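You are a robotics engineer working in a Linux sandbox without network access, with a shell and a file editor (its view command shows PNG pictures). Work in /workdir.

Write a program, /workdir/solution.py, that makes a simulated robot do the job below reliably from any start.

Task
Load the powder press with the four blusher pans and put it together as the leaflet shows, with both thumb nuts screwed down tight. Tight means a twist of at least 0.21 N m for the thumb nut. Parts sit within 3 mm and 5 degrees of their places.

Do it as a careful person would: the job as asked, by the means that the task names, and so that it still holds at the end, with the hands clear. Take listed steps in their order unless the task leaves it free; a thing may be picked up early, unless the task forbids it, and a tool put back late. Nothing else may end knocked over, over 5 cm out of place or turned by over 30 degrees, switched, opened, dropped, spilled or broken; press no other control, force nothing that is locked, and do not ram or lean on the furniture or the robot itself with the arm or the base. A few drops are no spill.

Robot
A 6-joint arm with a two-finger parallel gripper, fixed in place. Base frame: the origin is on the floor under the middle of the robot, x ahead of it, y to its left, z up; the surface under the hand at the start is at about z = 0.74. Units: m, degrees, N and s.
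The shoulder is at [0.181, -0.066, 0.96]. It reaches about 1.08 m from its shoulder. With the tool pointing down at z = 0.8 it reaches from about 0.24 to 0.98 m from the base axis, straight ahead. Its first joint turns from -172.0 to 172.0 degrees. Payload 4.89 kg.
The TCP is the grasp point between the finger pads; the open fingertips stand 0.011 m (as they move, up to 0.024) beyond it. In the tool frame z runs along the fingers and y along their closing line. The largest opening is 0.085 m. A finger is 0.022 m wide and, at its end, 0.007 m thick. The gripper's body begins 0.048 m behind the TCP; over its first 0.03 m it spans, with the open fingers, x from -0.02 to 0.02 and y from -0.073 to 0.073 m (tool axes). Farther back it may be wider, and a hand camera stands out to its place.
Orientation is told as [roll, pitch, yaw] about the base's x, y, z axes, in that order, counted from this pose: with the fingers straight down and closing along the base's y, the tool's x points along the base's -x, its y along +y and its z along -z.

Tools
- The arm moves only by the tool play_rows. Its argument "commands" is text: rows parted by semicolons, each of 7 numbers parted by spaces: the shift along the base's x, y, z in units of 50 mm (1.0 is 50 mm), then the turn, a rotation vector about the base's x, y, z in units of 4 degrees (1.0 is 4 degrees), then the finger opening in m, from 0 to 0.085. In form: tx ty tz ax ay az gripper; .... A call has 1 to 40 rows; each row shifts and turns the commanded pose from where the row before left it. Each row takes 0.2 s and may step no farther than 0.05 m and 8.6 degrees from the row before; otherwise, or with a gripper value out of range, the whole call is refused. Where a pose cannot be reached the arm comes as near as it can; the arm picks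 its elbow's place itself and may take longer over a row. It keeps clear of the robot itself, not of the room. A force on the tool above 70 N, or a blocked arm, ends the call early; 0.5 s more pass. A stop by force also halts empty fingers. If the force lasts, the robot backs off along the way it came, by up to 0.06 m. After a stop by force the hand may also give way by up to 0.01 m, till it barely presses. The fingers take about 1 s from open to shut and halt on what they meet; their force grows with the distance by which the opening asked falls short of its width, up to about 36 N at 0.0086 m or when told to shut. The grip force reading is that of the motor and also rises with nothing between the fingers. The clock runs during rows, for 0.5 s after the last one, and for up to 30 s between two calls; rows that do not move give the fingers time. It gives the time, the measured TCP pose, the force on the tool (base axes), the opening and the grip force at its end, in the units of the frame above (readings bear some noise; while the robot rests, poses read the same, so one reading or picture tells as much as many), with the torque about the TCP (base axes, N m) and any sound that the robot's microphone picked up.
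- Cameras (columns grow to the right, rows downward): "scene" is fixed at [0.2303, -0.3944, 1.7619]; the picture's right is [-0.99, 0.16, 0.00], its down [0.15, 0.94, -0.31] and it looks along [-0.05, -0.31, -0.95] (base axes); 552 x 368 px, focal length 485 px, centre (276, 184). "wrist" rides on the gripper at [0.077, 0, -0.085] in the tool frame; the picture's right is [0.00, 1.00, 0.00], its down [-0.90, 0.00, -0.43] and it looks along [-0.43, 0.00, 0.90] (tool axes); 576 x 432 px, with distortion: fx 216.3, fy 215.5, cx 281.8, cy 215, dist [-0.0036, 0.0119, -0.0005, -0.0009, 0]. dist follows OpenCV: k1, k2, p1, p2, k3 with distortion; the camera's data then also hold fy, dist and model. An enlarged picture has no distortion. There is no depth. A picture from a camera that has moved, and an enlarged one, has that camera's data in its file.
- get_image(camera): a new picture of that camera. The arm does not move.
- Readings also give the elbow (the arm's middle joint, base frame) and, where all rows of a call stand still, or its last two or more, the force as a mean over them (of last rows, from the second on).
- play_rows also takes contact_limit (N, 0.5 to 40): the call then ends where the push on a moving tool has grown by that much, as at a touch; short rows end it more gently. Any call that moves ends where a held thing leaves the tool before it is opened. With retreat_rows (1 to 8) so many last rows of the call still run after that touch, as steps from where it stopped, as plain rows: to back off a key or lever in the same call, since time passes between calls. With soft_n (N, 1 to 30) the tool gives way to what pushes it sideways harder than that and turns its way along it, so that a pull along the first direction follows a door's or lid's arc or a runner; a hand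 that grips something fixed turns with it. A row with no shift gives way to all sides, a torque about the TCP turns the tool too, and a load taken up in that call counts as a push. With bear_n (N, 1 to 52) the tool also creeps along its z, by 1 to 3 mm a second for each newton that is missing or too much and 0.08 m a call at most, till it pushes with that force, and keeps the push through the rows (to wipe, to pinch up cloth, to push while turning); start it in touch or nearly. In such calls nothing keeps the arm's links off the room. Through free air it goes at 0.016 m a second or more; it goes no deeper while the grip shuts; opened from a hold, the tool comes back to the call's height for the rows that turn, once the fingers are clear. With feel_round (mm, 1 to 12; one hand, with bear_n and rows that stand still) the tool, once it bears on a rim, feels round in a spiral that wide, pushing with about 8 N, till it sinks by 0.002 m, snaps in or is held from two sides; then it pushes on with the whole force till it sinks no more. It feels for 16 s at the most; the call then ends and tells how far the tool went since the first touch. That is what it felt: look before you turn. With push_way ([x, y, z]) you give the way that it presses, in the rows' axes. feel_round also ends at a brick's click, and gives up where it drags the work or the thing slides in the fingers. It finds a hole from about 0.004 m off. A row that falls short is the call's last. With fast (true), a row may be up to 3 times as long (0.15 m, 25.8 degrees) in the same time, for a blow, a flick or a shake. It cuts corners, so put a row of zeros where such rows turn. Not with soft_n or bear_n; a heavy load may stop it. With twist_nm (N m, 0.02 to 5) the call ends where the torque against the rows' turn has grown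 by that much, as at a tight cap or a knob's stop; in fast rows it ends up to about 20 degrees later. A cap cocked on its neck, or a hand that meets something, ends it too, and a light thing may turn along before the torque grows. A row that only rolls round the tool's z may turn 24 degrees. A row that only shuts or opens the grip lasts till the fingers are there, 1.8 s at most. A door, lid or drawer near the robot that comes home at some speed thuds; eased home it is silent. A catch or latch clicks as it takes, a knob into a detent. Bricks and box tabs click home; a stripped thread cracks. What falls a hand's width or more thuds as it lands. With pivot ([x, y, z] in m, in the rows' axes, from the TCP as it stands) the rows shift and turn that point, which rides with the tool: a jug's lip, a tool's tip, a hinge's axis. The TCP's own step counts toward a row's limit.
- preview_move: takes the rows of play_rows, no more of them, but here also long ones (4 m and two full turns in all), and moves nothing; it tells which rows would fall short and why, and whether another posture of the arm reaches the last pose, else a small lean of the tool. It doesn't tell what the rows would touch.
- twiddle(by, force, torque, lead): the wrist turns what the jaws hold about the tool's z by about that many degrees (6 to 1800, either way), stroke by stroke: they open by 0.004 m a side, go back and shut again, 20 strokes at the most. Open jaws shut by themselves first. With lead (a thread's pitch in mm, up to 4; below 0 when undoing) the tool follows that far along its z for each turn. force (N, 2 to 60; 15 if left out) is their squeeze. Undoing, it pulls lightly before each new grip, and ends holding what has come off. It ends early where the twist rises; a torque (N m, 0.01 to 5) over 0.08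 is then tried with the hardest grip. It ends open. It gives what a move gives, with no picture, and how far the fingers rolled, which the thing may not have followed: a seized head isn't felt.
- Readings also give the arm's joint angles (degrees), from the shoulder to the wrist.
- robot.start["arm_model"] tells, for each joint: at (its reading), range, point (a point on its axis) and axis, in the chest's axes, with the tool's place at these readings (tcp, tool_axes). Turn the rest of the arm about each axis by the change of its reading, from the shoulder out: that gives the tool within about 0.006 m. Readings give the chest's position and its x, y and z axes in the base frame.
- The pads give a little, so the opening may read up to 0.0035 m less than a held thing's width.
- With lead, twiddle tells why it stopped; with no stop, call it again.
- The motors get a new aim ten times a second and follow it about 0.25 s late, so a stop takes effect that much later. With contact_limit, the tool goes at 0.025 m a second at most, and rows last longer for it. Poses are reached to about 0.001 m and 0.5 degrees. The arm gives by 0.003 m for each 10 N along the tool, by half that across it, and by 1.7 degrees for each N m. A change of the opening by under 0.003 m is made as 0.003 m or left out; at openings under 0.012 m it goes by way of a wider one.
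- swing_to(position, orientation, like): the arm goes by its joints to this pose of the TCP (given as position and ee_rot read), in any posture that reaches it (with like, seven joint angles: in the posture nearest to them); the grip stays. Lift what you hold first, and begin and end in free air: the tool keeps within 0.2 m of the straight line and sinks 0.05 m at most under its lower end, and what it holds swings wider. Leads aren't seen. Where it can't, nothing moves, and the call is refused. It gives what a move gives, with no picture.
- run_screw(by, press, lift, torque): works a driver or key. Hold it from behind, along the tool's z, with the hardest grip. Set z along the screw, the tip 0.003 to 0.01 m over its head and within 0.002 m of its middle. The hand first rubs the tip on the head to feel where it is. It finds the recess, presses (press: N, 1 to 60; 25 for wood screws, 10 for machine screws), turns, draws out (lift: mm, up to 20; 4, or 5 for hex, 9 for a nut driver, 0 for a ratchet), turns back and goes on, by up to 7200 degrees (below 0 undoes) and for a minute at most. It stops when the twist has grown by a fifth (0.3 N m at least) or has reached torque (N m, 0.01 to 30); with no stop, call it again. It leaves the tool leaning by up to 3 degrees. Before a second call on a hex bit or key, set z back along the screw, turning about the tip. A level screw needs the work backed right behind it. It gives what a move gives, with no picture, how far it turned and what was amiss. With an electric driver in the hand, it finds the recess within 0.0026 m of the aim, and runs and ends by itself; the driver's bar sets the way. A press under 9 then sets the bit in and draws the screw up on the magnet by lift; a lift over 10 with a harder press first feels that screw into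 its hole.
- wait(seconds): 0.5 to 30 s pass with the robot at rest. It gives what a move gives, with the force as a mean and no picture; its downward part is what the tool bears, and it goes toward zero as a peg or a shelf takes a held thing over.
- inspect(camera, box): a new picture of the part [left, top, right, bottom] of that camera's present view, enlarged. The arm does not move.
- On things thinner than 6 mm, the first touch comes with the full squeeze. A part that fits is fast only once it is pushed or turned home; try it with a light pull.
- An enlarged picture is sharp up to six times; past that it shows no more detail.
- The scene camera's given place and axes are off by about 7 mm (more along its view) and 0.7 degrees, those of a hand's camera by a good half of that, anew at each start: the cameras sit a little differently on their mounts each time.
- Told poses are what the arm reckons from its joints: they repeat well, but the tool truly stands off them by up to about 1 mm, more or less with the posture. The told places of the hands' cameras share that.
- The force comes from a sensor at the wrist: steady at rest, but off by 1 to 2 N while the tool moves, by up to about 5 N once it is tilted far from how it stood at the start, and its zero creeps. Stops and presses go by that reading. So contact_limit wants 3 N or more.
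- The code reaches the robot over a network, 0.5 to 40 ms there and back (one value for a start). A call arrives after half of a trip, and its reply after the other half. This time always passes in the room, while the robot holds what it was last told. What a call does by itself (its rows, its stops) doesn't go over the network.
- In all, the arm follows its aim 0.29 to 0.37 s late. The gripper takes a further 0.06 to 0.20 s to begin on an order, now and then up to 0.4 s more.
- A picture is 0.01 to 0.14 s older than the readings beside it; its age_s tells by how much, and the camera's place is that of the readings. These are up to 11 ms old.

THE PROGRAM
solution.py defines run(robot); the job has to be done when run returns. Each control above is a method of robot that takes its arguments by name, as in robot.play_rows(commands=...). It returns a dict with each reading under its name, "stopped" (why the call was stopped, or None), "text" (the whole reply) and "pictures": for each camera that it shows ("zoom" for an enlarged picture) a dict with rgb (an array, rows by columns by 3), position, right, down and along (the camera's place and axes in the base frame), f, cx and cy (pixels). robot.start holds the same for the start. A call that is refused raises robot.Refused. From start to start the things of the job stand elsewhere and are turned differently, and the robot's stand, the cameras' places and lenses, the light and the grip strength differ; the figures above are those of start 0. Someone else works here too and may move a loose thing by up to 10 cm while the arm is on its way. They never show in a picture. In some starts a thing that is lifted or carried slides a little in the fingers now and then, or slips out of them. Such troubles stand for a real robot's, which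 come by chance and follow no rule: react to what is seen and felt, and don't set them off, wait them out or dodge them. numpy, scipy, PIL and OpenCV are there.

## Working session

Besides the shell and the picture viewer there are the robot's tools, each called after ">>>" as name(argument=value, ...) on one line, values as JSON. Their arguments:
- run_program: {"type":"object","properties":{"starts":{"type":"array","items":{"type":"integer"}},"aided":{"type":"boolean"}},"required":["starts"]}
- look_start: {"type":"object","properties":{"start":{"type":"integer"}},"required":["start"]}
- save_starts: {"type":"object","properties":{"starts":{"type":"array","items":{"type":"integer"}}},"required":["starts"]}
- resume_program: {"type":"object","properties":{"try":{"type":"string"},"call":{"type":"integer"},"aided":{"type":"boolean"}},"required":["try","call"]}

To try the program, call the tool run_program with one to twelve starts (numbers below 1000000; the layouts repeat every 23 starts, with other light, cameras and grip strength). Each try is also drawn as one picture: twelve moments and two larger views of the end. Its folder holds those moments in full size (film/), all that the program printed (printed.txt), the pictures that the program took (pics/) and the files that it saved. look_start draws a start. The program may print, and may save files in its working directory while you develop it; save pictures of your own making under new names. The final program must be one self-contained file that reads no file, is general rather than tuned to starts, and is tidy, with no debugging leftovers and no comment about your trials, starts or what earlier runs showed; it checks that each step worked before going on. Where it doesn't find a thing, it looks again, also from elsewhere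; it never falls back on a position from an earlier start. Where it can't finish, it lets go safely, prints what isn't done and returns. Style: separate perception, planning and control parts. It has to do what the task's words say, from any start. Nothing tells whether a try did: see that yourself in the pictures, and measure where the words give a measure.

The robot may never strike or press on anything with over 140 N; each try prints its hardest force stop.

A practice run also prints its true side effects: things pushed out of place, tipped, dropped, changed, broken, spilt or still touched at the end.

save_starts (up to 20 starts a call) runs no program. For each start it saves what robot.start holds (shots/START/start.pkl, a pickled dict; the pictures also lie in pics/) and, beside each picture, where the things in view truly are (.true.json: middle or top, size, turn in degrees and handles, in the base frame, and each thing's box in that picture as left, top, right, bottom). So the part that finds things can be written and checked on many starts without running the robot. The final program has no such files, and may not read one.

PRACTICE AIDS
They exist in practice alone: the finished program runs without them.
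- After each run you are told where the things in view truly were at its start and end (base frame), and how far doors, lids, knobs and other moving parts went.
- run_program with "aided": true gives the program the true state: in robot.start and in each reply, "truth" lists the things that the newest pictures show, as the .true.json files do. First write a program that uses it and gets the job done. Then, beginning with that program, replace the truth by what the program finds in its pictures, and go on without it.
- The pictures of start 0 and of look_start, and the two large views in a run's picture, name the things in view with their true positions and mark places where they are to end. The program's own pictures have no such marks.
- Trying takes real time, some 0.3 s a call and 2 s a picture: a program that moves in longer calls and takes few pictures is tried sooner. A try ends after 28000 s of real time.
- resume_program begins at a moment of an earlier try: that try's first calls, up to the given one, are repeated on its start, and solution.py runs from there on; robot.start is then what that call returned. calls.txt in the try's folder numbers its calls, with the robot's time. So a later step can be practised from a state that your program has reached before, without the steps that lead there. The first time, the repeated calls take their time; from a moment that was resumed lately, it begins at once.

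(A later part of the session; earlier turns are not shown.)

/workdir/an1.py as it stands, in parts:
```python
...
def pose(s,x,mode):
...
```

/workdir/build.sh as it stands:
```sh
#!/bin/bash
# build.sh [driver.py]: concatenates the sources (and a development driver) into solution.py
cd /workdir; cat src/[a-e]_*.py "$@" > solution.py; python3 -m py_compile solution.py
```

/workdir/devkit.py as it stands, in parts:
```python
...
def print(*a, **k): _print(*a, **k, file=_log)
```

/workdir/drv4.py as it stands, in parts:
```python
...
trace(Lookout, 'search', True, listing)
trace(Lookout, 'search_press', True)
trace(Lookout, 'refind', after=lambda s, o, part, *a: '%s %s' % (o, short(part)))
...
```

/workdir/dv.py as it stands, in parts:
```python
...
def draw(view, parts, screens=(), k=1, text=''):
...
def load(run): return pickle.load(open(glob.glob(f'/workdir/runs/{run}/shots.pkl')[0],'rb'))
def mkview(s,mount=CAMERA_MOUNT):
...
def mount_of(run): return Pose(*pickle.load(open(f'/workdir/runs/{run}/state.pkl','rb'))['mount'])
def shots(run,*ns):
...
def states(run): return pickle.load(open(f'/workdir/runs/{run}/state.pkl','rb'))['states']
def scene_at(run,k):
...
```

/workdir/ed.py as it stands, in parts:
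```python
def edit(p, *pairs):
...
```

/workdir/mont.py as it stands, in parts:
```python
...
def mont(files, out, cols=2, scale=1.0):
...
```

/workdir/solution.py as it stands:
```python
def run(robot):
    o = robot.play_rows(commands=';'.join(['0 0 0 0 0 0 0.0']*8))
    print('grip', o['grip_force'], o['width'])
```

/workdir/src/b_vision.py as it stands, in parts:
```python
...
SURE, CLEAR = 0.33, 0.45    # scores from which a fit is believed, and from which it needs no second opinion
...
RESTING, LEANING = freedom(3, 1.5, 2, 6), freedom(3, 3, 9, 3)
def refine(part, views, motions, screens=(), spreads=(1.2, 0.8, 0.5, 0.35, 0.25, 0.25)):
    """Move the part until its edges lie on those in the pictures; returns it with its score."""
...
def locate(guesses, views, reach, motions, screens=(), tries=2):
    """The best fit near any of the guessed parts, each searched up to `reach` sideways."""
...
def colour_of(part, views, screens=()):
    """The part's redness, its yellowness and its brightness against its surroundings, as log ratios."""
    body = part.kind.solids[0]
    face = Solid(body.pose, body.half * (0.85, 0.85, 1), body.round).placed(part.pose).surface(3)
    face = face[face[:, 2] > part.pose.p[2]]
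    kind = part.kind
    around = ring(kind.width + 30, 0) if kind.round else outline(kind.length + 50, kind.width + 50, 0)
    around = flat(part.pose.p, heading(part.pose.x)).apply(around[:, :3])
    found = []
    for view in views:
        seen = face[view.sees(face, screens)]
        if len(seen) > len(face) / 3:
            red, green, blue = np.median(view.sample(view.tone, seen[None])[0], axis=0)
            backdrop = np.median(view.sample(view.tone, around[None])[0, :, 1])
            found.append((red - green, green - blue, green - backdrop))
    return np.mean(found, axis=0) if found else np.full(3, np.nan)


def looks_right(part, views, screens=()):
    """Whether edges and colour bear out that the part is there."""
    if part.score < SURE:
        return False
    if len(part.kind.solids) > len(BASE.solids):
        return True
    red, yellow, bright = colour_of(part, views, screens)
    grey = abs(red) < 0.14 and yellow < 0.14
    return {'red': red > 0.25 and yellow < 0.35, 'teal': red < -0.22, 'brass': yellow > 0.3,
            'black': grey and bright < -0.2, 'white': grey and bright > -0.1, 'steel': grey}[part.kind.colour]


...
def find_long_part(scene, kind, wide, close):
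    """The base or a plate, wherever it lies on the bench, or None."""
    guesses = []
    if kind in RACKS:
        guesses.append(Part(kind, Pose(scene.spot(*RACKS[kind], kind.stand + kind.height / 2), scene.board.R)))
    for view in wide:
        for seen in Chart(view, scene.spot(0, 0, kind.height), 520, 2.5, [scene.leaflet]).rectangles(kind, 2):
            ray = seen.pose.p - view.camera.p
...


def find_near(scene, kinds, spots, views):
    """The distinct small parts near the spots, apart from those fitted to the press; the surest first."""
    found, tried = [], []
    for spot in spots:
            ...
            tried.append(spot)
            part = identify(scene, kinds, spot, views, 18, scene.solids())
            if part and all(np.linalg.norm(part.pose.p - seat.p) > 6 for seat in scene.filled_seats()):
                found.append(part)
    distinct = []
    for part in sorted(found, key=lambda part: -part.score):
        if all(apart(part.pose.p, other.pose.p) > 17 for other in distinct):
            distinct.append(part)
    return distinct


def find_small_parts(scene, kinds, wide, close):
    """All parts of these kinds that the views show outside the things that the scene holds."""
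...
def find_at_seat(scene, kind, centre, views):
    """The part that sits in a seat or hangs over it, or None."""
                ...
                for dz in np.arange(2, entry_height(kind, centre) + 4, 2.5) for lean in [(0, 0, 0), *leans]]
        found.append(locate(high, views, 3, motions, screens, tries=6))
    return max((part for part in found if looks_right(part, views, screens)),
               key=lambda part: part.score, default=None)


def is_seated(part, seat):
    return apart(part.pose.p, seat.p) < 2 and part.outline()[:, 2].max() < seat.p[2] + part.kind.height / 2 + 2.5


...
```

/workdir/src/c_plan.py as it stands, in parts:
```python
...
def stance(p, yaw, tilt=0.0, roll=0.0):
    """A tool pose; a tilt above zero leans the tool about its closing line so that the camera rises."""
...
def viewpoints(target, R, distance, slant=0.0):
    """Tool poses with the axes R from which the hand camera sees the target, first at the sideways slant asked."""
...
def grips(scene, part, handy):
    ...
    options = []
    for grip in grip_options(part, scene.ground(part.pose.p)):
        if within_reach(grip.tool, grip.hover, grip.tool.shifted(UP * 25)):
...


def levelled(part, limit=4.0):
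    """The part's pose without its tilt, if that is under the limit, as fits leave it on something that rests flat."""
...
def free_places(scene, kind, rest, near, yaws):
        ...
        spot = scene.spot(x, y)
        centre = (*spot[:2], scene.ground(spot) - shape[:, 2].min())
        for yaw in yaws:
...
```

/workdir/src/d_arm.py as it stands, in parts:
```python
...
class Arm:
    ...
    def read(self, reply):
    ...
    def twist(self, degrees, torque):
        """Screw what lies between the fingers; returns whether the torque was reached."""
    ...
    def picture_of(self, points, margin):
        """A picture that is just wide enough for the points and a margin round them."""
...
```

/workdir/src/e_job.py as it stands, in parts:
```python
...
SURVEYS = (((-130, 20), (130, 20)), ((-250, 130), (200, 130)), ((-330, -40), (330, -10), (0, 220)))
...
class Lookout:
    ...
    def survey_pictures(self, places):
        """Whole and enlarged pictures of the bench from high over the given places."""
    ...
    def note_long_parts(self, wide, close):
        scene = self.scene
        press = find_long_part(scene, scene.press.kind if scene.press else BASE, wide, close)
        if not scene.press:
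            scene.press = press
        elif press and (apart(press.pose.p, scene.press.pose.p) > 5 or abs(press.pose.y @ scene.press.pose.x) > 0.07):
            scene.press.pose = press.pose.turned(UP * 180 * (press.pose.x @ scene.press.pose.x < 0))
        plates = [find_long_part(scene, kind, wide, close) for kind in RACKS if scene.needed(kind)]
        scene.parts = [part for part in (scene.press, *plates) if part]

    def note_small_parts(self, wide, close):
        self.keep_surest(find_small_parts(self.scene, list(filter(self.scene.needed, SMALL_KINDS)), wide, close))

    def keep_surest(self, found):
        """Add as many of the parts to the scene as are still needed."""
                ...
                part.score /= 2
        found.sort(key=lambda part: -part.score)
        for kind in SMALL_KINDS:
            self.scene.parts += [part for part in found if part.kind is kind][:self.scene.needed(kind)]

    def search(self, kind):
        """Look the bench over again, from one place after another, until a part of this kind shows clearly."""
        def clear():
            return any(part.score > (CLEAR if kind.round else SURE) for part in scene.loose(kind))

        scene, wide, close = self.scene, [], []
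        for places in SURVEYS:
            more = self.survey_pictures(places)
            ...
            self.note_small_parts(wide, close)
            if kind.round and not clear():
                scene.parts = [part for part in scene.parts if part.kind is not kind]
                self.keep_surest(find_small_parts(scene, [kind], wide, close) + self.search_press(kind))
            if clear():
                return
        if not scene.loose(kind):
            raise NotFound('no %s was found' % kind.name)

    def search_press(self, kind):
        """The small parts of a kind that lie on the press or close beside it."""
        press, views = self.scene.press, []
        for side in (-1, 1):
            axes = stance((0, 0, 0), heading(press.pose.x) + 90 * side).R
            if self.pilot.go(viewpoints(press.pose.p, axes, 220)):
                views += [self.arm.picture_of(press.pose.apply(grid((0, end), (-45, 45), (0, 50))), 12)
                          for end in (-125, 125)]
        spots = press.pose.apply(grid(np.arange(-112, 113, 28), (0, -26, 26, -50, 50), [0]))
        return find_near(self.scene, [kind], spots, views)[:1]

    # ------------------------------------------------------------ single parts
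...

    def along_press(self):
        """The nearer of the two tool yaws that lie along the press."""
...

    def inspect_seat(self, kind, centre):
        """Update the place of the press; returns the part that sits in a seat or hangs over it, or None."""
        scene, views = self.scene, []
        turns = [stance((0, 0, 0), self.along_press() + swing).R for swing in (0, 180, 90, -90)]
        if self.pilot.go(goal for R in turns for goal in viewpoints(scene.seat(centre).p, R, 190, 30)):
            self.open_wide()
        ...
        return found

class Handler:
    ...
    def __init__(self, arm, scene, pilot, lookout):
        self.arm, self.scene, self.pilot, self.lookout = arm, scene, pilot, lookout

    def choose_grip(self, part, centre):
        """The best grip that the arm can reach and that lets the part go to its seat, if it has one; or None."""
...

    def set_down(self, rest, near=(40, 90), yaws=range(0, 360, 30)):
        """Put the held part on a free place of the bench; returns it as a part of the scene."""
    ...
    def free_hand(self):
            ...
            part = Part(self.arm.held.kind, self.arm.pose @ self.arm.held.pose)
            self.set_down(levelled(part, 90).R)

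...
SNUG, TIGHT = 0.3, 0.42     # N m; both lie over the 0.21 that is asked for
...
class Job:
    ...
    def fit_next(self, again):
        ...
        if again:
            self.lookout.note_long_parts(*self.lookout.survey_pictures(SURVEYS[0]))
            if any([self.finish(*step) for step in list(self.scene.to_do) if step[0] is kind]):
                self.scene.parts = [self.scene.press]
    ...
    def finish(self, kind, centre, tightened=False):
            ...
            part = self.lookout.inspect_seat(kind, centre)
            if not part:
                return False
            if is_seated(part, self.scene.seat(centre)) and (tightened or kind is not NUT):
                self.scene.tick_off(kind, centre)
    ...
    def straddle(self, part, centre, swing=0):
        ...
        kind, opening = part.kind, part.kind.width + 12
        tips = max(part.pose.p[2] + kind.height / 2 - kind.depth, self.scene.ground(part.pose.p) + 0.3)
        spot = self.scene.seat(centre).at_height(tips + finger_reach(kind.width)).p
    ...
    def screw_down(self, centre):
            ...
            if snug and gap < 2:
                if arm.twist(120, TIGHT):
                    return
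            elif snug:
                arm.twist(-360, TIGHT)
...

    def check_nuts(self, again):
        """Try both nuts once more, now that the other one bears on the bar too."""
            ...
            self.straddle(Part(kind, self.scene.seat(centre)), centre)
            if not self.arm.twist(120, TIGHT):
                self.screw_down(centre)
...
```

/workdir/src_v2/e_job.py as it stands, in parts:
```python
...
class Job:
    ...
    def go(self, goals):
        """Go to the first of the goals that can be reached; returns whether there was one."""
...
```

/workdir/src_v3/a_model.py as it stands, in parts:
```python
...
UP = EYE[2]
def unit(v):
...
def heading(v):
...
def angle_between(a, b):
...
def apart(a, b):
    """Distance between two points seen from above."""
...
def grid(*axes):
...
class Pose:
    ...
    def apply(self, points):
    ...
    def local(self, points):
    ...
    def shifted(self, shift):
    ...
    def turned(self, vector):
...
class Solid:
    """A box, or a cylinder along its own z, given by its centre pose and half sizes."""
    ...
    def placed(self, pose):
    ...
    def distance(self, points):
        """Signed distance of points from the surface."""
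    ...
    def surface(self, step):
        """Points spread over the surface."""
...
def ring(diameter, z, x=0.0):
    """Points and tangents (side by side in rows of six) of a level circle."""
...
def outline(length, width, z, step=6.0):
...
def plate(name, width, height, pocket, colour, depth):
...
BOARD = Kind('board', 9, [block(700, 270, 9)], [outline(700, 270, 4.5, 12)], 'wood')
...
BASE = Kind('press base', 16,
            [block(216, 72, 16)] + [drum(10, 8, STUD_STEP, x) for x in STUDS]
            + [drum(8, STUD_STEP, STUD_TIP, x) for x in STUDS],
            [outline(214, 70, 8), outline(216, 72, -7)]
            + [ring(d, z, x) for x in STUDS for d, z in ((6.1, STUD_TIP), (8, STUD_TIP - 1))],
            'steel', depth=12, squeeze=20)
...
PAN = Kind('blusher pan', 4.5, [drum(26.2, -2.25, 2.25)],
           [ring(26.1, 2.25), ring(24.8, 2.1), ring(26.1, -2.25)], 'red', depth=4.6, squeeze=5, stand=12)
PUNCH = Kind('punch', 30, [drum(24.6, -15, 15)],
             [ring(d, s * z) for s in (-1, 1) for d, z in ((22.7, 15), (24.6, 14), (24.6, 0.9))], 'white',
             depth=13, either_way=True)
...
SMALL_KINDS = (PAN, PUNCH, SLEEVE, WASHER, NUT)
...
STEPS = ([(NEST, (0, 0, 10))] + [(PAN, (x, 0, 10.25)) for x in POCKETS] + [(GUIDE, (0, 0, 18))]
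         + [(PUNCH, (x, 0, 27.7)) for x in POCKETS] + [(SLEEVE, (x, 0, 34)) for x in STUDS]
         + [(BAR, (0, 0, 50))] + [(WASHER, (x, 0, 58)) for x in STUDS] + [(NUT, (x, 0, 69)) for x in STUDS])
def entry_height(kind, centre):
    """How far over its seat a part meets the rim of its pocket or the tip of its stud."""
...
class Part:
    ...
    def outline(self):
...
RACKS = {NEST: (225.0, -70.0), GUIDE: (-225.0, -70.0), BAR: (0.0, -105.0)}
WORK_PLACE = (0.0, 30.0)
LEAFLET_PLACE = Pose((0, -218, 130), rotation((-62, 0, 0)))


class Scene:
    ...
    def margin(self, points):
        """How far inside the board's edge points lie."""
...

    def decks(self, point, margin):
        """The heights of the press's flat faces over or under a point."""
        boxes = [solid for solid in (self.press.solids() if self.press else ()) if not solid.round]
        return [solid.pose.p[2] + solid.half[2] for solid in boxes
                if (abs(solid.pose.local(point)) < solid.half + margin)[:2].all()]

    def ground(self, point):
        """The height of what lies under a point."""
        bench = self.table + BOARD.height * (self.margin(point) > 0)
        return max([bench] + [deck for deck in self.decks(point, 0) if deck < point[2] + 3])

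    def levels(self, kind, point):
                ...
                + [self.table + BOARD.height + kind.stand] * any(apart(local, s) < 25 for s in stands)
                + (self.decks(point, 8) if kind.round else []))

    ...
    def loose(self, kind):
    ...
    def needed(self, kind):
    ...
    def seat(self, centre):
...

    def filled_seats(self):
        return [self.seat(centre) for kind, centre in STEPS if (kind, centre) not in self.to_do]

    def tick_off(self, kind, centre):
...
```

```bash
cd /workdir && rm -rf src_v4 && cp -r src src_v4 && cat > tmp/e1.py <<'E'
from ed import edit
edit('a_model.py',
'''    def decks(self, point, margin):
        """The heights of the press's flat faces over or under a point."""
        boxes = [solid for solid in (self.press.solids() if self.press else ()) if not solid.round]
        return [solid.pose.p[2] + solid.half[2] for solid in boxes
                if (abs(solid.pose.local(point)) < solid.half + margin)[:2].all()]

    def ground(self, point):
        """The height of what lies under a point."""
        bench = self.table + BOARD.height * (self.margin(point) > 0)
        return max([bench] + [deck for deck in self.decks(point, 0) if deck < point[2] + 3])
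''',
'''    def decks(self, kind, point, margin):
        """The heights of the flat faces over or under a point: the press's and, for small parts, the plates'."""
        solids = [solid for part in self.parts if kind.round or part is self.press for solid in part.solids()]
        return [solid.pose.p[2] + solid.half[2] for solid in solids
                if not solid.round and (abs(solid.pose.local(point)) < solid.half + margin)[:2].all()]

    def ground(self, kind, point):
        """The height of what lies under a part of this kind at a point."""
        bench = self.table + BOARD.height * (self.margin(point) > 0)
        return max([bench] + [deck for deck in self.decks(kind, point, 0) if deck < point[2] + 3])
''',
"(self.decks(point, 8) if kind.round else [])", "(self.decks(kind, point, 8) if kind.round else [])",
'''    def filled_seats(self):
        return [self.seat(centre) for kind, centre in STEPS if (kind, centre) not in self.to_do]
''',
'''    def on_press(self, point):
        """Whether a point lies in a stud or in a round part that has been fitted."""
        return any(solid.distance(point) < 3 for solid in (self.press.solids() if self.press else ()) if solid.round)
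''')
edit('b_vision.py',
'''    body = part.kind.solids[0]
    face = Solid(body.pose, body.half * (0.85, 0.85, 1), body.round).placed(part.pose).surface(3)
    face = face[face[:, 2] > part.pose.p[2]]
    kind = part.kind
''',
'''    kind, body = part.kind, part.kind.solids[0]
    if kind.name == BASE.name:      # plates cover all but its rim
        face = part.pose.apply(outline(206, 62, BASE.height / 2)[:, :3])
        screens = [*screens, *part.solids()]
    else:
        face = Solid(body.pose, body.half * (0.85, 0.85, 1), body.round).placed(part.pose).surface(3)
        face = face[face[:, 2] > part.pose.p[2]]
''',
'''    if len(part.kind.solids) > len(BASE.solids):
        return True
''', '',
'''    guesses = []
    if kind in RACKS:
''',
'''    guesses = scene.loose(kind)
    if kind in RACKS:
''',
'''def find_near(scene, kinds, spots, views):
    """The distinct small parts near the spots, apart from those fitted to the press; the surest first."""
''',
'''def distinct(parts):
    """The parts, surest first, without those that stand where a surer one does."""
    kept = []
    for part in sorted(parts, key=lambda part: -part.score):
        if all(apart(part.pose.p, other.pose.p) > 17 for other in kept):
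            kept.append(part)
    return kept


def find_near(scene, kinds, spots, views):
    """The small parts near the spots, apart from those fitted to the press."""
''',
'''            if part and all(np.linalg.norm(part.pose.p - seat.p) > 6 for seat in scene.filled_seats()):
                found.append(part)
    distinct = []
    for part in sorted(found, key=lambda part: -part.score):
        if all(apart(part.pose.p, other.pose.p) > 17 for other in distinct):
            distinct.append(part)
    return distinct
''',
'''            if part and not scene.on_press(part.pose.p):
                found.append(part)
    return found
''')
edit('c_plan.py',
"scene.ground(part.pose.p)", "scene.ground(part.kind, part.pose.p)",
"scene.ground(spot)", "scene.ground(kind, spot)")
edit('e_job.py',
'''        found.sort(key=lambda part: -part.score)
        for kind in SMALL_KINDS:
            self.scene.parts += [part for part in found if part.kind is kind][:self.scene.needed(kind)]
''',
'''        for kind in SMALL_KINDS:
            self.scene.parts += [part for part in distinct(found) if part.kind is kind][:self.scene.needed(kind)]
''',
'''        """Look the bench over again, from one place after another, until a part of this kind shows clearly."""
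        def clear():
            return any(part.score > (CLEAR if kind.round else SURE) for part in scene.loose(kind))

        scene, wide, close = self.scene, [], []
''',
'''        """Look the bench over again, from one place after another, until all parts of this kind show clearly."""
        def complete():
            clear = sum(part.score > (CLEAR if kind.round else SURE) for part in scene.loose(kind))
            return clear >= max(scene.needed(kind), 1)

        scene, wide, close, aboard = self.scene, [], [], []
''',
'''            if kind.round and not clear():
                scene.parts = [part for part in scene.parts if part.kind is not kind]
                self.keep_surest(find_small_parts(scene, [kind], wide, close) + self.search_press(kind))
            if clear():
                return
''',
'''            if kind.round and not complete():
                scene.parts = [part for part in scene.parts if part.kind is not kind]
                if places is SURVEYS[0]:
                    aboard = [part for host in scene.parts if not host.kind.round for part in self.search_on(host, kind)]
                self.keep_surest(find_small_parts(scene, [kind], wide, close) + aboard)
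            if complete():
                return
''',
'''    def search_press(self, kind):
        """The small parts of a kind that lie on the press or close beside it."""
        press, views = self.scene.press, []
        for side in (-1, 1):
            axes = stance((0, 0, 0), heading(press.pose.x) + 90 * side).R
            if self.pilot.go(viewpoints(press.pose.p, axes, 220)):
                views += [self.arm.picture_of(press.pose.apply(grid((0, end), (-45, 45), (0, 50))), 12)
                          for end in (-125, 125)]
        spots = press.pose.apply(grid(np.arange(-112, 113, 28), (0, -26, 26, -50, 50), [0]))
        return find_near(self.scene, [kind], spots, views)[:1]
''',
'''    def search_on(self, host, kind):
        """The small parts of a kind that lie on the press or on a plate, or close beside it."""
        views = []
        for side, slant in itertools.product((-1, 1), (20,)):
            turns = [stance((0, 0, 0), heading(host.pose.x) + swing).R for swing in (90 * side, 0, 180)]
            if self.pilot.go(goal for R in turns for goal in viewpoints(host.pose.p, R, 220, slant * side)):
                views += [self.arm.picture_of(host.pose.apply(grid((0, end), (-45, 45), (0, 50))), 12)
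                          for end in (-125, 125)]
        rows = [y for y in (0, -26, 26, -50, 50) if abs(y) < host.kind.width / 2 + 20]
        return find_near(self.scene, [kind], host.pose.apply(grid(np.arange(-112, 113, 28), rows, [0])), views)
'''.replace("for side, slant in itertools.product((-1, 1), (20,)):", "for side in (-1, 1):").replace("slant * side", "20 * side"),
'''        self.arm, self.scene, self.pilot, self.lookout = arm, scene, pilot, lookout
''',
'''        self.arm, self.scene, self.pilot, self.lookout = arm, scene, pilot, lookout
        self.spare_places = itertools.cycle(SPARE_PLACES)
''',
"def set_down(self, rest, near=(40, 90), yaws", "def set_down(self, rest, near=SPARE_PLACES[0], yaws",
"self.set_down(levelled(part, 90).R)", "self.set_down(levelled(part, 90).R, next(self.spare_places))",
'''            self.lookout.note_long_parts(*self.lookout.survey_pictures(SURVEYS[0]))
            if any(''',
'''            self.lookout.refind_press()
            if any(''',
'''    def along_press(self):''',
'''    def refind_press(self):
        """Look from high up whether the press has been moved."""
        place = self.scene.board.local(self.scene.press.pose.p)[:2]
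        self.note_long_parts(*self.survey_pictures([*SURVEYS[0], place]))

    def along_press(self):''',
'''        elif press and (apart(press.pose.p, scene.press.pose.p) > 5 or abs(press.pose.y @ scene.press.pose.x) > 0.07):
            scene.press.pose = press.pose.turned(UP * 180 * (press.pose.x @ scene.press.pose.x < 0))
''',
'''        elif press:
            known, shift = scene.press.pose, apart(press.pose.p, scene.press.pose.p)
            if shift < 200 and (shift > 5 or abs(press.pose.y @ known.x) > 0.07):
                scene.press.pose = press.pose.turned(UP * 180 * (press.pose.x @ known.x < 0))
''',
"self.scene.ground(part.pose.p) + 0.3", "self.scene.ground(kind, part.pose.p) + 0.3",
'''                if arm.twist(120, TIGHT):
                    return
''',
'''                if self.tighten():
                    return
''',
'''    def check_nuts(self, again):''',
'''    def tighten(self):
        """Give the nut a last twist; weak fingers slide round it before the higher torque is reached."""
        return self.arm.twist(120, TIGHT) or self.arm.twist(120, SNUG)

    def check_nuts(self, again):''',
"if not self.arm.twist(120, TIGHT):", "if not self.tighten():")
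edit('a_model.py', "WORK_PLACE = (0.0, 30.0)\n", "WORK_PLACE = (0.0, 30.0)\nSPARE_PLACES = ((40.0, 90.0), (130.0, 90.0), (-50.0, 90.0))\n")
E
PYTHONPATH=. python3 tmp/e1.py && sed -i "s/trace(Lookout, 'search_press', True)/trace(Lookout, 'search_on', True, lambda s, o, *a: ' '.join(map(short, o)))/" drv4.py && awk 'length>120{print FILENAME": "FNR}' src/*.py
cat > t17.py <<'E'
from dv import *
# leaning punch by find_near
run='022_start121'; S,V=shots(run,315,318,319); sc=scene_at(run,6); kind,centre=STEPS[6]
sc.parts=[p for p in sc.parts if p.kind is not PUNCH]
t=time.time()
f=find_near(sc,[PUNCH],sc.press.pose.apply(grid(np.arange(-112, 113, 28), (0,-26,26), [0])),V)
print([(p.pose.p,angle_between(p.pose.z,UP),p.score) for p in f],time.time()-t)
mont([draw(v,f,sc.solids()) for v in V],'tmp/a.png',3,.8)
# press colours in surveys
import re
for run in sorted(glob.glob('runs/02[12]_*')):
    run=run[5:]; S=load(run); m=mount_of(run); st=states(run); log=open(f'runs/{run}/log.txt').read()
    ag=[(int(a),int(b)) for a,b in re.findall(r'/ *(\d+)  === STEP (\d+) .*AGAIN',log)]
    for n,k in ag[:4]:
        if k not in st: continue
        sc=scene_at(run,k); V=[mkview(s,m) for s in S if n<s['n']<=n+20][:14]
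        if len(V)<14: continue
        wide=V[::7]; close=[v for v in V if v not in wide]
        p=refine(sc.press,close,RESTING); f=find_long_part(sc,sc.press.kind,wide,close)
        print(run,k,'%.2f'%p.score,colour_of(p,close),f and (f.pose.p-sc.press.pose.p,round(f.score,2)))
E
python3 t17.py
```

```text
src/e_job.py: 126
[(array([ 127.61, -701.31,  788.44]), np.float64(38.507456872789554), np.float64(0.3675594544685453)), (array([ 133.67, -729.  ,  761.35]), np.float64(88.25473682365939), np.float64(0.3567957368509262)), (array([ 125.17, -698.97,  784.15]), np.float64(38.36653766912286), np.float64(0.3354065333838989)), (array([ 133.33, -729.13,  761.25]), np.float64(87.7069932035731), np.float64(0.3752956095676683))] 26.74242329597473
021_start103 10 0.46 [ 0.    0.   -0.06] (array([ 0.95, -1.13, -0.94]), np.float64(0.52))
021_start103 14 0.54 [-0.    0.    0.04] (array([ 1.31, -0.69,  1.22]), np.float64(0.55))
021_start103 14 0.58 [0.   0.   0.03] (array([ 0.74, -0.54, -0.4 ]), np.float64(0.58))
021_start93 0 0.45 [ 0.05  0.04 -0.23] (array([0.16, 1.01, 0.38]), np.float64(0.46))
021_start93 0 0.13 [ 0.1   0.1  -0.24] (array([-3.46, 13.87,  0.57]), np.float64(0.5))
021_start93 0 0.16 [ 0.11  0.13 -0.14] (array([-14.98,  -5.05,   0.44]), np.float64(0.4))
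021_start93 0 0.18 [ 0.1   0.11 -0.36] (array([-16.58,   2.69,   0.49]), np.float64(0.49))
021_start94 4 0.66 [-0.01 -0.    0.26] (array([ 0.25, -0.47, -0.5 ]), np.float64(0.66))
021_start98 6 0.63 [0.03 0.01 0.31] (array([ 0.02,  0.55, -0.41]), np.float64(0.63))
021_start98 10 0.61 [0.03 0.02 0.29] (array([-0.14,  0.26, -1.35]), np.float64(0.62))
022_start116 11 0.58 [-0.02 -0.01  0.26] (array([-0.14,  0.32, -0.43]), np.float64(0.58))
022_start119 0 0.60 [-0.01 -0.01  0.1 ] (array([ 0.57,  0.42, -0.12]), np.float64(0.6))
022_start119 2 0.63 [-0.   -0.01  0.07] (array([-0.06,  0.4 , -0.9 ]), np.float64(0.63))
022_start119 8 0.59 [-0.11 -0.02 -0.03] (array([0.06, 0.01, 0.33]), np.float64(0.57))
022_start119 9 0.57 [-0.07 -0.02 -0.03] (array([ 0.29,  0.02, -0.79]), np.float64(0.57))
022_start120 6 0.67 [-0.03 -0.    0.29] (array([-0.08,  0.5 ,  0.12]), np.float64(0.67))
022_start120 8 0.65 [-0.03 -0.01  0.28] (array([ 0.17,  0.51, -0.38]), np.float64(0.65))
022_start120 14 0.67 [-0.03 -0.01  0.33] (array([-0.29,  0.49,  0.87]), np.float64(0.67))
022_start120 14 0.66 [-0.03 -0.01  0.33] (array([-0.05,  0.5 ,  0.45]), np.float64(0.66))
022_start121 6 0.60 [-0.   -0.    0.26] (array([-0.14,  0.63, -0.07]), np.float64(0.6))
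022_start121 6 0.61 [-0.   -0.    0.26] (array([-0.6 ,  0.58,  0.14]), np.float64(0.61))
022_start121 8 0.56 [0.   0.   0.22] (array([ 0.11,  0.44, -0.63]), np.float64(0.56))
022_start121 9 0.54 [-0.   -0.    0.23] (array([-0.03,  0.53, -0.05]), np.float64(0.54))
022_start125 10 0.57 [-0.07 -0.01 -0.08] (array([-0.03, -0.13,  0.8 ]), np.float64(0.57))
022_start126 4 0.61 [ 0.02 -0.    0.17] (array([-0.02, -0.4 ,  0.02]), np.float64(0.61))
022_start126 4 0.61 [ 0.02 -0.    0.16] (array([-0.16, -0.24, -0.34]), np.float64(0.61))
022_start126 5 0.19 [-0.01  0.13 -0.18] (array([-0.36, -4.37, -0.57]), np.float64(0.4))
022_start126 5 0.19 [ 0.01  0.13 -0.19] (array([-0.37, -4.42, -0.57]), np.float64(0.41))
```

View /workdir/tmp/a.png

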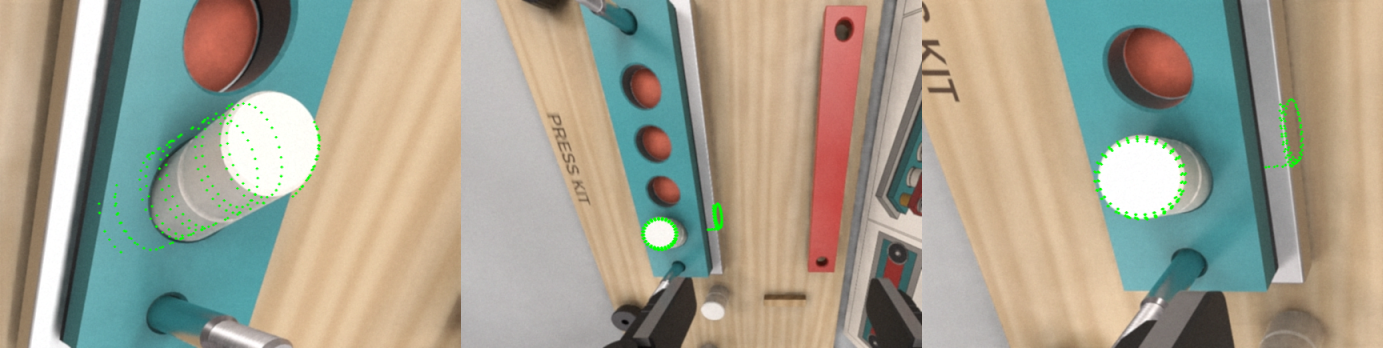

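```bash
cd /workdir && cat > tmp/e2.py <<'E'
from ed import edit
edit('a_model.py',
'''    def on_press(self, point):
        """Whether a point lies in a stud or in a round part that has been fitted."""
        return any(solid.distance(point) < 3 for solid in (self.press.solids() if self.press else ()) if solid.round)
''',
'''    def in_press(self, point):
        """Whether a point lies in the press or in something that has been fitted to it."""
        return bool(self.press) and any(solid.distance(point) < 3 * solid.round for solid in self.press.solids())
''')
edit('b_vision.py',
'''    if kind.name == BASE.name:      # plates cover all but its rim
        face = part.pose.apply(outline(206, 62, BASE.height / 2)[:, :3])
        screens = [*screens, *part.solids()]
    else:
        face = Solid(body.pose, body.half * (0.85, 0.85, 1), body.round).placed(part.pose).surface(3)
        face = face[face[:, 2] > part.pose.p[2]]
''',
'''    face = Solid(body.pose, body.half * (0.85, 0.85, 1), body.round).placed(part.pose).surface(3)
    face = face[face[:, 2] > part.pose.p[2]]
''',
'''    red, yellow, bright = colour_of(part, views, screens)
''',
'''    if len(part.kind.solids) > len(BASE.solids):
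        return True
    red, yellow, bright = colour_of(part, views, screens)
''',
"scene.on_press(", "scene.in_press(",
'''        found.append(locate(high, views, 3, motions, screens, tries=6))
''',
'''        found.append(locate(high, views, 3, motions, screens, tries=6))
        if kind.round and found[1].score < 0.55:
            toppling = [Part(kind, seat.shifted(UP * dz).turned(22 * unit(way)))
                        for dz in np.arange(2, entry_height(kind, centre) + 6, 3) for way in ring(2, 0)[:, :3]]
            found.append(locate(toppling, views, 8, LEANING, screens, tries=6))
''',
'''def is_seated(part, seat):''',
'''def is_in_line(part, seat):
    """Whether the part's top stands so near to its seat's axis that open fingers can come down round it."""
    return apart(part.pose.apply(UP * part.kind.height / 2), seat.p) < 5


def is_seated(part, seat):''')
edit('e_job.py',
'''                    aboard = [part for host in scene.parts if not host.kind.round for part in self.search_on(host, kind)]
''',
'''                    hosts = [part for part in scene.parts if not part.kind.round]
                    aboard = [part for host in hosts for part in self.search_on(host, kind)]
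''',
'''        views = []
        for side in (-1, 1):
            turns''',
'''        scene, views = self.scene, []
        for side in (-1, 1):
            turns''',
'''        return find_near(self.scene, [kind], host.pose.apply(grid(np.arange(-112, 113, 28), rows, [0])), views)
''',
'''        found = find_near(scene, [kind], host.pose.apply(grid(np.arange(-112, 113, 28), rows, [0])), views)
        if host is scene.press and kind in (PAN, PUNCH):
            found += filter(None, (find_at_seat(scene, *step, views) for step in scene.to_do if step[0] is kind))
        return found
''',
'''            if not part:
                return False
            if is_seated''',
'''            if not part or kind in (PAN, PUNCH) and not is_in_line(part, self.scene.seat(centre)):
                return False
            if is_seated''',
'''        press = find_long_part(scene, scene.press.kind if scene.press else BASE, wide, close)
        if not scene.press:
            scene.press = press
        elif press:
            known, shift = scene.press.pose, apart(press.pose.p, scene.press.pose.p)
            if shift < 200 and (shift > 5 or abs(press.pose.y @ known.x) > 0.07):
                scene.press.pose = press.pose.turned(UP * 180 * (press.pose.x @ known.x < 0))
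        plates = [find_long_part(scene, kind, wide, close) for kind in RACKS if scene.needed(kind)]
        scene.parts = [part for part in (scene.press, *plates) if part]
''',
'''        plates = list(filter(None, (find_long_part(scene, kind, wide, close) for kind in RACKS if scene.needed(kind))))
        press = find_long_part(scene, scene.press.kind if scene.press else BASE, wide, close)
        if not scene.press:
            scene.press = press
        elif press and all(apart(press.pose.p, plate.pose.p) > 25 for plate in plates):
            known, shift = scene.press.pose, apart(press.pose.p, scene.press.pose.p)
            if shift < 200 and (shift > 5 or abs(press.pose.y @ known.x) > 0.07):
                scene.press.pose = press.pose.turned(UP * 180 * (press.pose.x @ known.x < 0))
        scene.parts = [scene.press, *plates] if scene.press else plates
''')
E
PYTHONPATH=. python3 tmp/e2.py; awk 'length>120{print FILENAME": "FNR}' src/*.py
cat > t17.py <<'E'
from dv import *
run='022_start121'; S,V=shots(run,315,318,319); sc=scene_at(run,6); kind,centre=STEPS[6]
t=time.time()
f=[find_at_seat(sc,*s,V) for s in STEPS[6:10]]
print([p and (p.pose.p,angle_between(p.pose.z,UP),p.score) for p in f],time.time()-t)
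mont([draw(v,f[:1],sc.solids()) for v in V],'tmp/a.png',3,.8)
E
python3 t17.py; cat t15.py | head -40
```

```text
[(array([ 129.7 , -708.14,  790.03]), np.float64(25.108434839651547), np.float64(0.6343773242622776)), None, None, None] 3.973717451095581
from dv import *
import collections,re
D=collections.defaultdict(list)
for run in ['021_start%d'%i for i in (94,95,98,99,100,103)]:
    S=load(run); m=mount_of(run); st=states(run)
    for k in st:
        if k+1 not in st: continue
        n=st[k+1][0]; V=[mkview(s,m) for s in S if n-8<=s['n']<=n]
        sc=scene_at(run,k); sc.press.pose=scene_at(run,k+1).press.pose; kind,c=STEPS[k]
        p=refine(Part(kind,sc.seat(c)),V,freedom(1.5,2,4,1),sc.press.solids())
        if p.score>.45: D[kind.name].append(colour_of(p,V,sc.press.solids()))
    del S
for k,v in D.items(): print('%-13s'%k,len(v),np.nanmin(v,0),np.nanmax(v,0))
```

```bash
cd /workdir && ./build.sh devkit.py drv4.py faults.py
```

```text
(no output)
```

>>> run_program(starts=[121,126,138,140,141,145], aided=true)

```text
start 121: the program ran to its end; ended at 2631 s after 1743 calls; force stops 0; side effects: none; picture: runs/024_start121/film.png
truly, at the start (base frame, m): press base middle [0.18, -0.707, 0.789], turned 180.0 degrees; nest plate middle [0.405, -0.807, 0.761], turned 180.0 degrees; guide plate middle [-0.045, -0.807, 0.765], turned 180.0 degrees; pressure bar middle [0.18, -0.842, 0.765], turned 180.0 degrees; blusher pan middle [0.48, -0.732, 0.764], turned 180.0 degrees; punch middle [-0.058, -0.709, 0.764], turned 162.0 degrees; blusher pan middle [0.428, -0.732, 0.764], turned 180.0 degrees; punch middle [-0.09, -0.869, 0.764], turned 39.0 degrees; blusher pan middle [0.376, -0.732, 0.764], turned 180.0 degrees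; punch middle [0.09, -0.629, 0.764], turned 38.0 degrees; blusher pan middle [0.324, -0.732, 0.764], turned 180.0 degrees; punch middle [0.036, -0.732, 0.764], turned 180.0 degrees; stop sleeve middle [0.442, -0.913, 0.75], turned 145.0 degrees; thick washer middle [0.388, -0.657, 0.763], turned -180.0 degrees; stop sleeve middle [-0.182, -0.77, 0.749], turned 92.0 degrees; thick washer middle [-0.028, -0.657, 0.763], turned -180.0 degrees
truly, at the end (base frame, m): press base middle [0.18, -0.707, 0.789], turned -180.0 degrees; nest plate middle [0.18, -0.707, 0.767], turned -180.0 degrees; guide plate middle [0.18, -0.707, 0.775], turned -180.0 degrees; pressure bar middle [0.18, -0.842, 0.765], turned -180.0 degrees; punch middle [0.199, -0.707, 0.785], turned 163.0 degrees; punch middle [0.235, -0.707, 0.785], turned 39.0 degrees; punch middle [0.126, -0.708, 0.785], turned 27.0 degrees; punch middle [0.162, -0.707, 0.785], turned 69.0 degrees; stop sleeve middle [0.452, -0.969, 0.75], turned 145.0 degrees; thick washer middle [0.388, -0.657, 0.763], turned -180.0 degrees; stop sleeve middle [0.092, -0.707, 0.791], turned -105.0 degrees; thick washer middle [-0.028, -0.657, 0.763], turned -180.0 degrees; thumb nut middle [0.298, -0.641, 0.758], turned -9.0 degrees; thumb nut middle [0.025, -0.652, 0.758], turned -180.0 degrees; press kit board middle [0.18, -0.737, 0.752], turned -180.0 degrees; press leaflet middle [0.18, -0.979, 0.873], turned -180.0 degrees
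left 6 calls 1743 previews 322 wall 8201 ['@catch guide plate', '@drop punch at [-54.   1.  82.]', 'the part slipped out of the fingers', 'again@6', '@rim punch', 'the punch is not in its seat', 'again@7', '@drop punch at [29. 74. 66.]', 'the part slipped out of the fingers', 'again@7', 'the stop sleeve is not where it was seen', 'again@10', 'the arm finds no way to take the stop sleeve', 'again@11', 'the arm finds no way to take the stop sleeve', 'again@11', 'the arm finds no way to take the stop sleeve', 'again@11', 'the arm finds no way to take the stop sleeve', 'again@11', 'the arm finds no way to take the stop sleeve', 'again@11', 'the arm finds no way to take the stop sleeve', 'again@11', 'the arm finds no way to take the stop sleeve', 'again@11', 'the arm finds no way to take the stop sleeve']

start 126: the program ran to its end; ended at 1399 s after 929 calls; force stops 0; side effects: none; picture: runs/024_start126/film.png
truly, at the start (base frame, m): press base middle [0.204, -0.628, 0.788], turned 60.0 degrees; nest plate middle [0.455, -0.807, 0.761], turned 180.0 degrees; guide plate middle [0.005, -0.807, 0.765], turned 180.0 degrees; pressure bar middle [0.23, -0.842, 0.765], turned 180.0 degrees; blusher pan middle [0.53, -0.732, 0.764], turned 180.0 degrees; punch middle [-0.031, -0.655, 0.764], turned -123.0 degrees; blusher pan middle [0.478, -0.732, 0.764], turned -180.0 degrees; punch middle [0.01, -0.55, 0.755], turned -27.0 degrees; blusher pan middle [0.426, -0.732, 0.764], turned 180.0 degrees; punch middle [0.043, -0.698, 0.764], turned -78.0 degrees; blusher pan middle [0.374, -0.732, 0.764], turned 180.0 degrees; punch middle [0.086, -0.732, 0.764], turned -180.0 degrees; stop sleeve middle [0.365, -0.584, 0.749], turned 3.0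 degrees; thick washer middle [0.438, -0.657, 0.763], turned 180.0 degrees; stop sleeve middle [0.09, -0.581, 0.749], turned -180.0 degrees; thick washer middle [0.022, -0.657, 0.763], turned -180.0 degrees
truly, at the end (base frame, m): press base middle [0.221, -0.512, 0.78], turned 15.0 degrees; nest plate middle [0.221, -0.512, 0.758], turned -165.0 degrees; guide plate middle [0.221, -0.512, 0.766], turned -165.0 degrees; pressure bar middle [0.221, -0.512, 0.798], turned -165.0 degrees; punch middle [0.273, -0.498, 0.776], turned -123.0 degrees; punch middle [0.168, -0.526, 0.776], turned -28.0 degrees; punch middle [0.203, -0.517, 0.776], turned -77.0 degrees; punch middle [0.239, -0.508, 0.776], turned -179.0 degrees; stop sleeve middle [0.305, -0.489, 0.782], turned 161.0 degrees; thick washer middle [0.306, -0.49, 0.806], turned 179.0 degrees; stop sleeve middle [0.136, -0.535, 0.782], turned -105.0 degrees; thick washer middle [0.136, -0.535, 0.806], turned 180.0 degrees; thumb nut middle [0.306, -0.489, 0.817], turned -69.0 degrees; thumb nut middle [0.136, -0.534, 0.817], turned 156.0 degrees; press kit board middle [0.23, -0.737, 0.752], turned 180.0 degrees; press leaflet middle [0.23, -0.979, 0.873], turned -180.0 degrees
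left 0 calls 929 previews 203 wall 2102 ['@catch nest plate', '@drop stop sleeve at [  74. -108.   39.]', 'the part slipped out of the fingers', 'again@11', '@rim stop sleeve', '@catch pressure bar', '@drop thumb nut at [88. -0. 96.]', 'the part slipped out of the fingers', 'again@16']

start 138: the program ran to its end; ended at 1240 s after 866 calls; force stops 0; side effects: none; picture: runs/024_start138/film.png
truly, at the start (base frame, m): press base middle [0.18, -0.707, 0.789], turned 180.0 degrees; nest plate middle [0.405, -0.807, 0.761], turned 180.0 degrees; guide plate middle [-0.045, -0.807, 0.765], turned 180.0 degrees; pressure bar middle [0.18, -0.842, 0.765], turned 180.0 degrees; blusher pan middle [0.48, -0.732, 0.764], turned 180.0 degrees; punch middle [0.075, -0.616, 0.764], turned 135.0 degrees; blusher pan middle [0.428, -0.732, 0.764], turned 180.0 degrees; punch middle [-0.136, -0.571, 0.755], turned -16.0 degrees; blusher pan middle [0.376, -0.732, 0.764], turned 180.0 degrees; punch middle [-0.016, -0.732, 0.764], turned 180.0 degrees; blusher pan middle [0.324, -0.732, 0.764], turned 180.0 degrees; punch middle [0.036, -0.732, 0.764], turned 180.0 degrees; stop sleeve middle [0.556, -0.801, 0.749], turned 76.0 degrees; thick washer middle [0.388, -0.657, 0.763], turned 180.0 degrees; stop sleeve middle [-0.003, -0.613, 0.759], turned 36.0 degrees; thick washer middle [-0.028, -0.657, 0.763], turned 180.0 degrees
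truly, at the end (base frame, m): press base middle [0.18, -0.707, 0.789], turned 180.0 degrees; nest plate middle [0.18, -0.706, 0.767], turned 180.0 degrees; guide plate middle [0.18, -0.706, 0.775], turned 180.0 degrees; pressure bar middle [0.18, -0.706, 0.807], turned 180.0 degrees; punch middle [0.126, -0.706, 0.785], turned 134.0 degrees; punch middle [0.234, -0.707, 0.785], turned -16.0 degrees; punch middle [0.162, -0.706, 0.785], turned 180.0 degrees; stop sleeve middle [0.268, -0.707, 0.791], turned -105.0 degrees; thick washer middle [0.268, -0.707, 0.815], turned 180.0 degrees; thumb nut middle [0.092, -0.706, 0.826], turned 71.0 degrees; thumb nut middle [0.268, -0.707, 0.826], turned -98.0 degrees; press kit board middle [0.18, -0.737, 0.752], turned 180.0 degrees; press leaflet middle [0.18, -0.979, 0.873], turned -180.0 degrees
left 0 calls 866 previews 188 wall 1965 ['@catch nest plate', '@rim blusher pan', '@rim blusher pan', '@rim blusher pan', 'the part slipped out of the fingers', 'again@12', '@catch pressure bar']

start 140: the program ran to its end; ended at 1205 s after 832 calls; force stops 0; side effects: none; picture: runs/024_start140/film.png
truly, at the start (base frame, m): press base middle [0.23, -0.757, 0.789], turned 180.0 degrees; nest plate middle [0.455, -0.857, 0.761], turned 180.0 degrees; guide plate middle [0.005, -0.857, 0.765], turned 180.0 degrees; pressure bar middle [0.23, -0.892, 0.765], turned 180.0 degrees; blusher pan middle [0.53, -0.782, 0.764], turned 180.0 degrees; punch middle [-0.119, -0.664, 0.764], turned 100.0 degrees; blusher pan middle [0.478, -0.782, 0.764], turned 180.0 degrees; punch middle [-0.026, -0.656, 0.764], turned 65.0 degrees; blusher pan middle [0.426, -0.782, 0.764], turned 180.0 degrees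; punch middle [0.034, -0.782, 0.764], turned 180.0 degrees; blusher pan middle [0.374, -0.782, 0.764], turned 180.0 degrees; punch middle [0.242, -0.68, 0.764], turned -116.0 degrees; stop sleeve middle [0.564, -0.687, 0.759], turned 7.0 degrees; thick washer middle [0.438, -0.707, 0.763], turned 180.0 degrees; stop sleeve middle [0.292, -0.658, 0.759], turned -177.0 degrees; thick washer middle [0.022, -0.707, 0.763], turned 180.0 degrees
truly, at the end (base frame, m): press base middle [0.23, -0.757, 0.789], turned 180.0 degrees; nest plate middle [0.23, -0.757, 0.767], turned 180.0 degrees; guide plate middle [0.23, -0.758, 0.775], turned 180.0 degrees; pressure bar middle [0.23, -0.757, 0.807], turned 180.0 degrees; punch middle [0.284, -0.758, 0.785], turned 130.0 degrees; stop sleeve middle [0.318, -0.758, 0.791], turned 8.0 degrees; thick washer middle [0.318, -0.758, 0.815], turned 179.0 degrees; thumb nut middle [0.142, -0.757, 0.826], turned 96.0 degrees; thumb nut middle [0.318, -0.757, 0.826], turned 70.0 degrees; press kit board middle [0.23, -0.787, 0.752], turned 180.0 degrees; press leaflet middle [0.23, -1.029, 0.873], turned -180.0 degrees
left 0 calls 832 previews 179 wall 1931 ['@drop blusher pan at [249. -25.  90.]', 'the part slipped out of the fingers', 'again@3', '@catch pressure bar']

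start 141: the program ran to its end; ended at 1129 s after 752 calls; force stops 0; side effects: none; picture: runs/024_start141/film.png
truly, at the start (base frame, m): press base middle [0.408, 0.592, 0.789], turned -45.0 degrees; nest plate middle [0.32, 0.822, 0.761], turned -45.0 degrees; guide plate middle [0.638, 0.503, 0.765], turned -45.0 degrees; pressure bar middle [0.503, 0.687, 0.765], turned -45.0 degrees; blusher pan middle [0.214, 0.822, 0.764], turned -45.0 degrees; punch middle [0.566, 0.329, 0.764], turned -173.0 degrees; blusher pan middle [0.25, 0.785, 0.764], turned -45.0 degrees; punch middle [0.696, 0.288, 0.755], turned -123.0 degrees; blusher pan middle [0.287, 0.748, 0.764], turned -45.0 degrees; punch middle [0.476, 0.459, 0.764], turned -2.0 degrees; blusher pan middle [0.324, 0.711, 0.764], turned -45.0 degrees; punch middle [0.528, 0.508, 0.764], turned -45.0 degrees; stop sleeve middle [0.144, 0.887, 0.75], turned -15.0 degrees; thick washer middle [0.226, 0.704, 0.763], turned -45.0 degrees; stop sleeve middle [0.458, 0.306, 0.75], turned 133.0 degrees; thick washer middle [0.52, 0.409, 0.763], turned -45.0 degrees
truly, at the end (base frame, m): press base middle [0.408, 0.592, 0.789], turned -45.0 degrees; nest plate middle [0.408, 0.592, 0.767], turned -45.0 degrees; guide plate middle [0.408, 0.593, 0.775], turned -45.0 degrees; pressure bar middle [0.408, 0.592, 0.807], turned -45.0 degrees; punch middle [0.37, 0.631, 0.785], turned -123.0 degrees; stop sleeve middle [0.346, 0.655, 0.791], turned -15.0 degrees; thick washer middle [0.346, 0.654, 0.815], turned -45.0 degrees; thumb nut middle [0.346, 0.654, 0.826], turned -33.0 degrees; thumb nut middle [0.47, 0.53, 0.826], turned 56.0 degrees; press kit board middle [0.429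, 0.613, 0.752], turned -45.0 degrees; press leaflet middle [0.61, 0.779, 0.873], turned -46.0 degrees
left 0 calls 752 previews 164 wall 1873 ['@rim blusher pan', '@catch guide plate']

start 145: the program ran to its end; ended at 1589 s after 1032 calls; force stops 0; side effects: none; picture: runs/024_start145/film.png
truly, at the start (base frame, m): press base middle [0.28, -0.757, 0.789], turned 180.0 degrees; nest plate middle [0.505, -0.857, 0.761], turned 180.0 degrees; guide plate middle [0.055, -0.857, 0.765], turned 180.0 degrees; pressure bar middle [0.28, -0.892, 0.765], turned 180.0 degrees; blusher pan middle [0.58, -0.782, 0.764], turned 180.0 degrees; punch middle [-0.087, -0.736, 0.755], turned 3.0 degrees; blusher pan middle [0.528, -0.782, 0.764], turned 180.0 degrees; punch middle [0.249, -0.668, 0.764], turned -105.0 degrees; blusher pan middle [0.476, -0.782, 0.764], turned 180.0 degrees; punch middle [0.073, -0.754, 0.764], turned 153.0 degrees; blusher pan middle [0.424, -0.782, 0.764], turned 180.0 degrees; punch middle [0.13, -0.767, 0.764], turned 97.0 degrees; stop sleeve middle [0.49, -0.586, 0.75], turned 152.0 degrees; thick washer middle [0.488, -0.707, 0.763], turned 180.0 degrees; stop sleeve middle [0.019, -0.783, 0.759], turned 87.0 degrees; thick washer middle [0.072, -0.707, 0.763], turned 180.0 degrees
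truly, at the end (base frame, m): press base middle [0.28, -0.757, 0.789], turned -180.0 degrees; nest plate middle [0.28, -0.757, 0.767], turned 180.0 degrees; guide plate middle [0.28, -0.757, 0.775], turned 180.0 degrees; pressure bar middle [0.28, -0.757, 0.807], turned 180.0 degrees; punch middle [0.334, -0.757, 0.785], turned 20.0 degrees; stop sleeve middle [0.368, -0.757, 0.791], turned 152.0 degrees; thick washer middle [0.367, -0.757, 0.815], turned 180.0 degrees; thumb nut middle [0.368, -0.757, 0.826], turned 149.0 degrees; thumb nut middle [0.192, -0.757, 0.826], turned -93.0 degrees; press kit board middle [0.28, -0.787, 0.752], turned 180.0 degrees; press leaflet middle [0.28, -1.037, 0.873], turned 180.0 degrees
left 0 calls 1032 previews 221 wall 2538 ['@rim punch', 'the punch is not in its seat', 'again@9', '@rim stop sleeve', '@drop pressure bar at [ -1. -93.  76.]', 'the part slipped out of the fingers', 'again@12', '@drop pressure bar at [ 0.  0. 93.]', 'the part slipped out of the fingers', 'again@12', '@drop thick washer at [-208.   50.   50.]', 'the part slipped out of the fingers', 'again@13']
```

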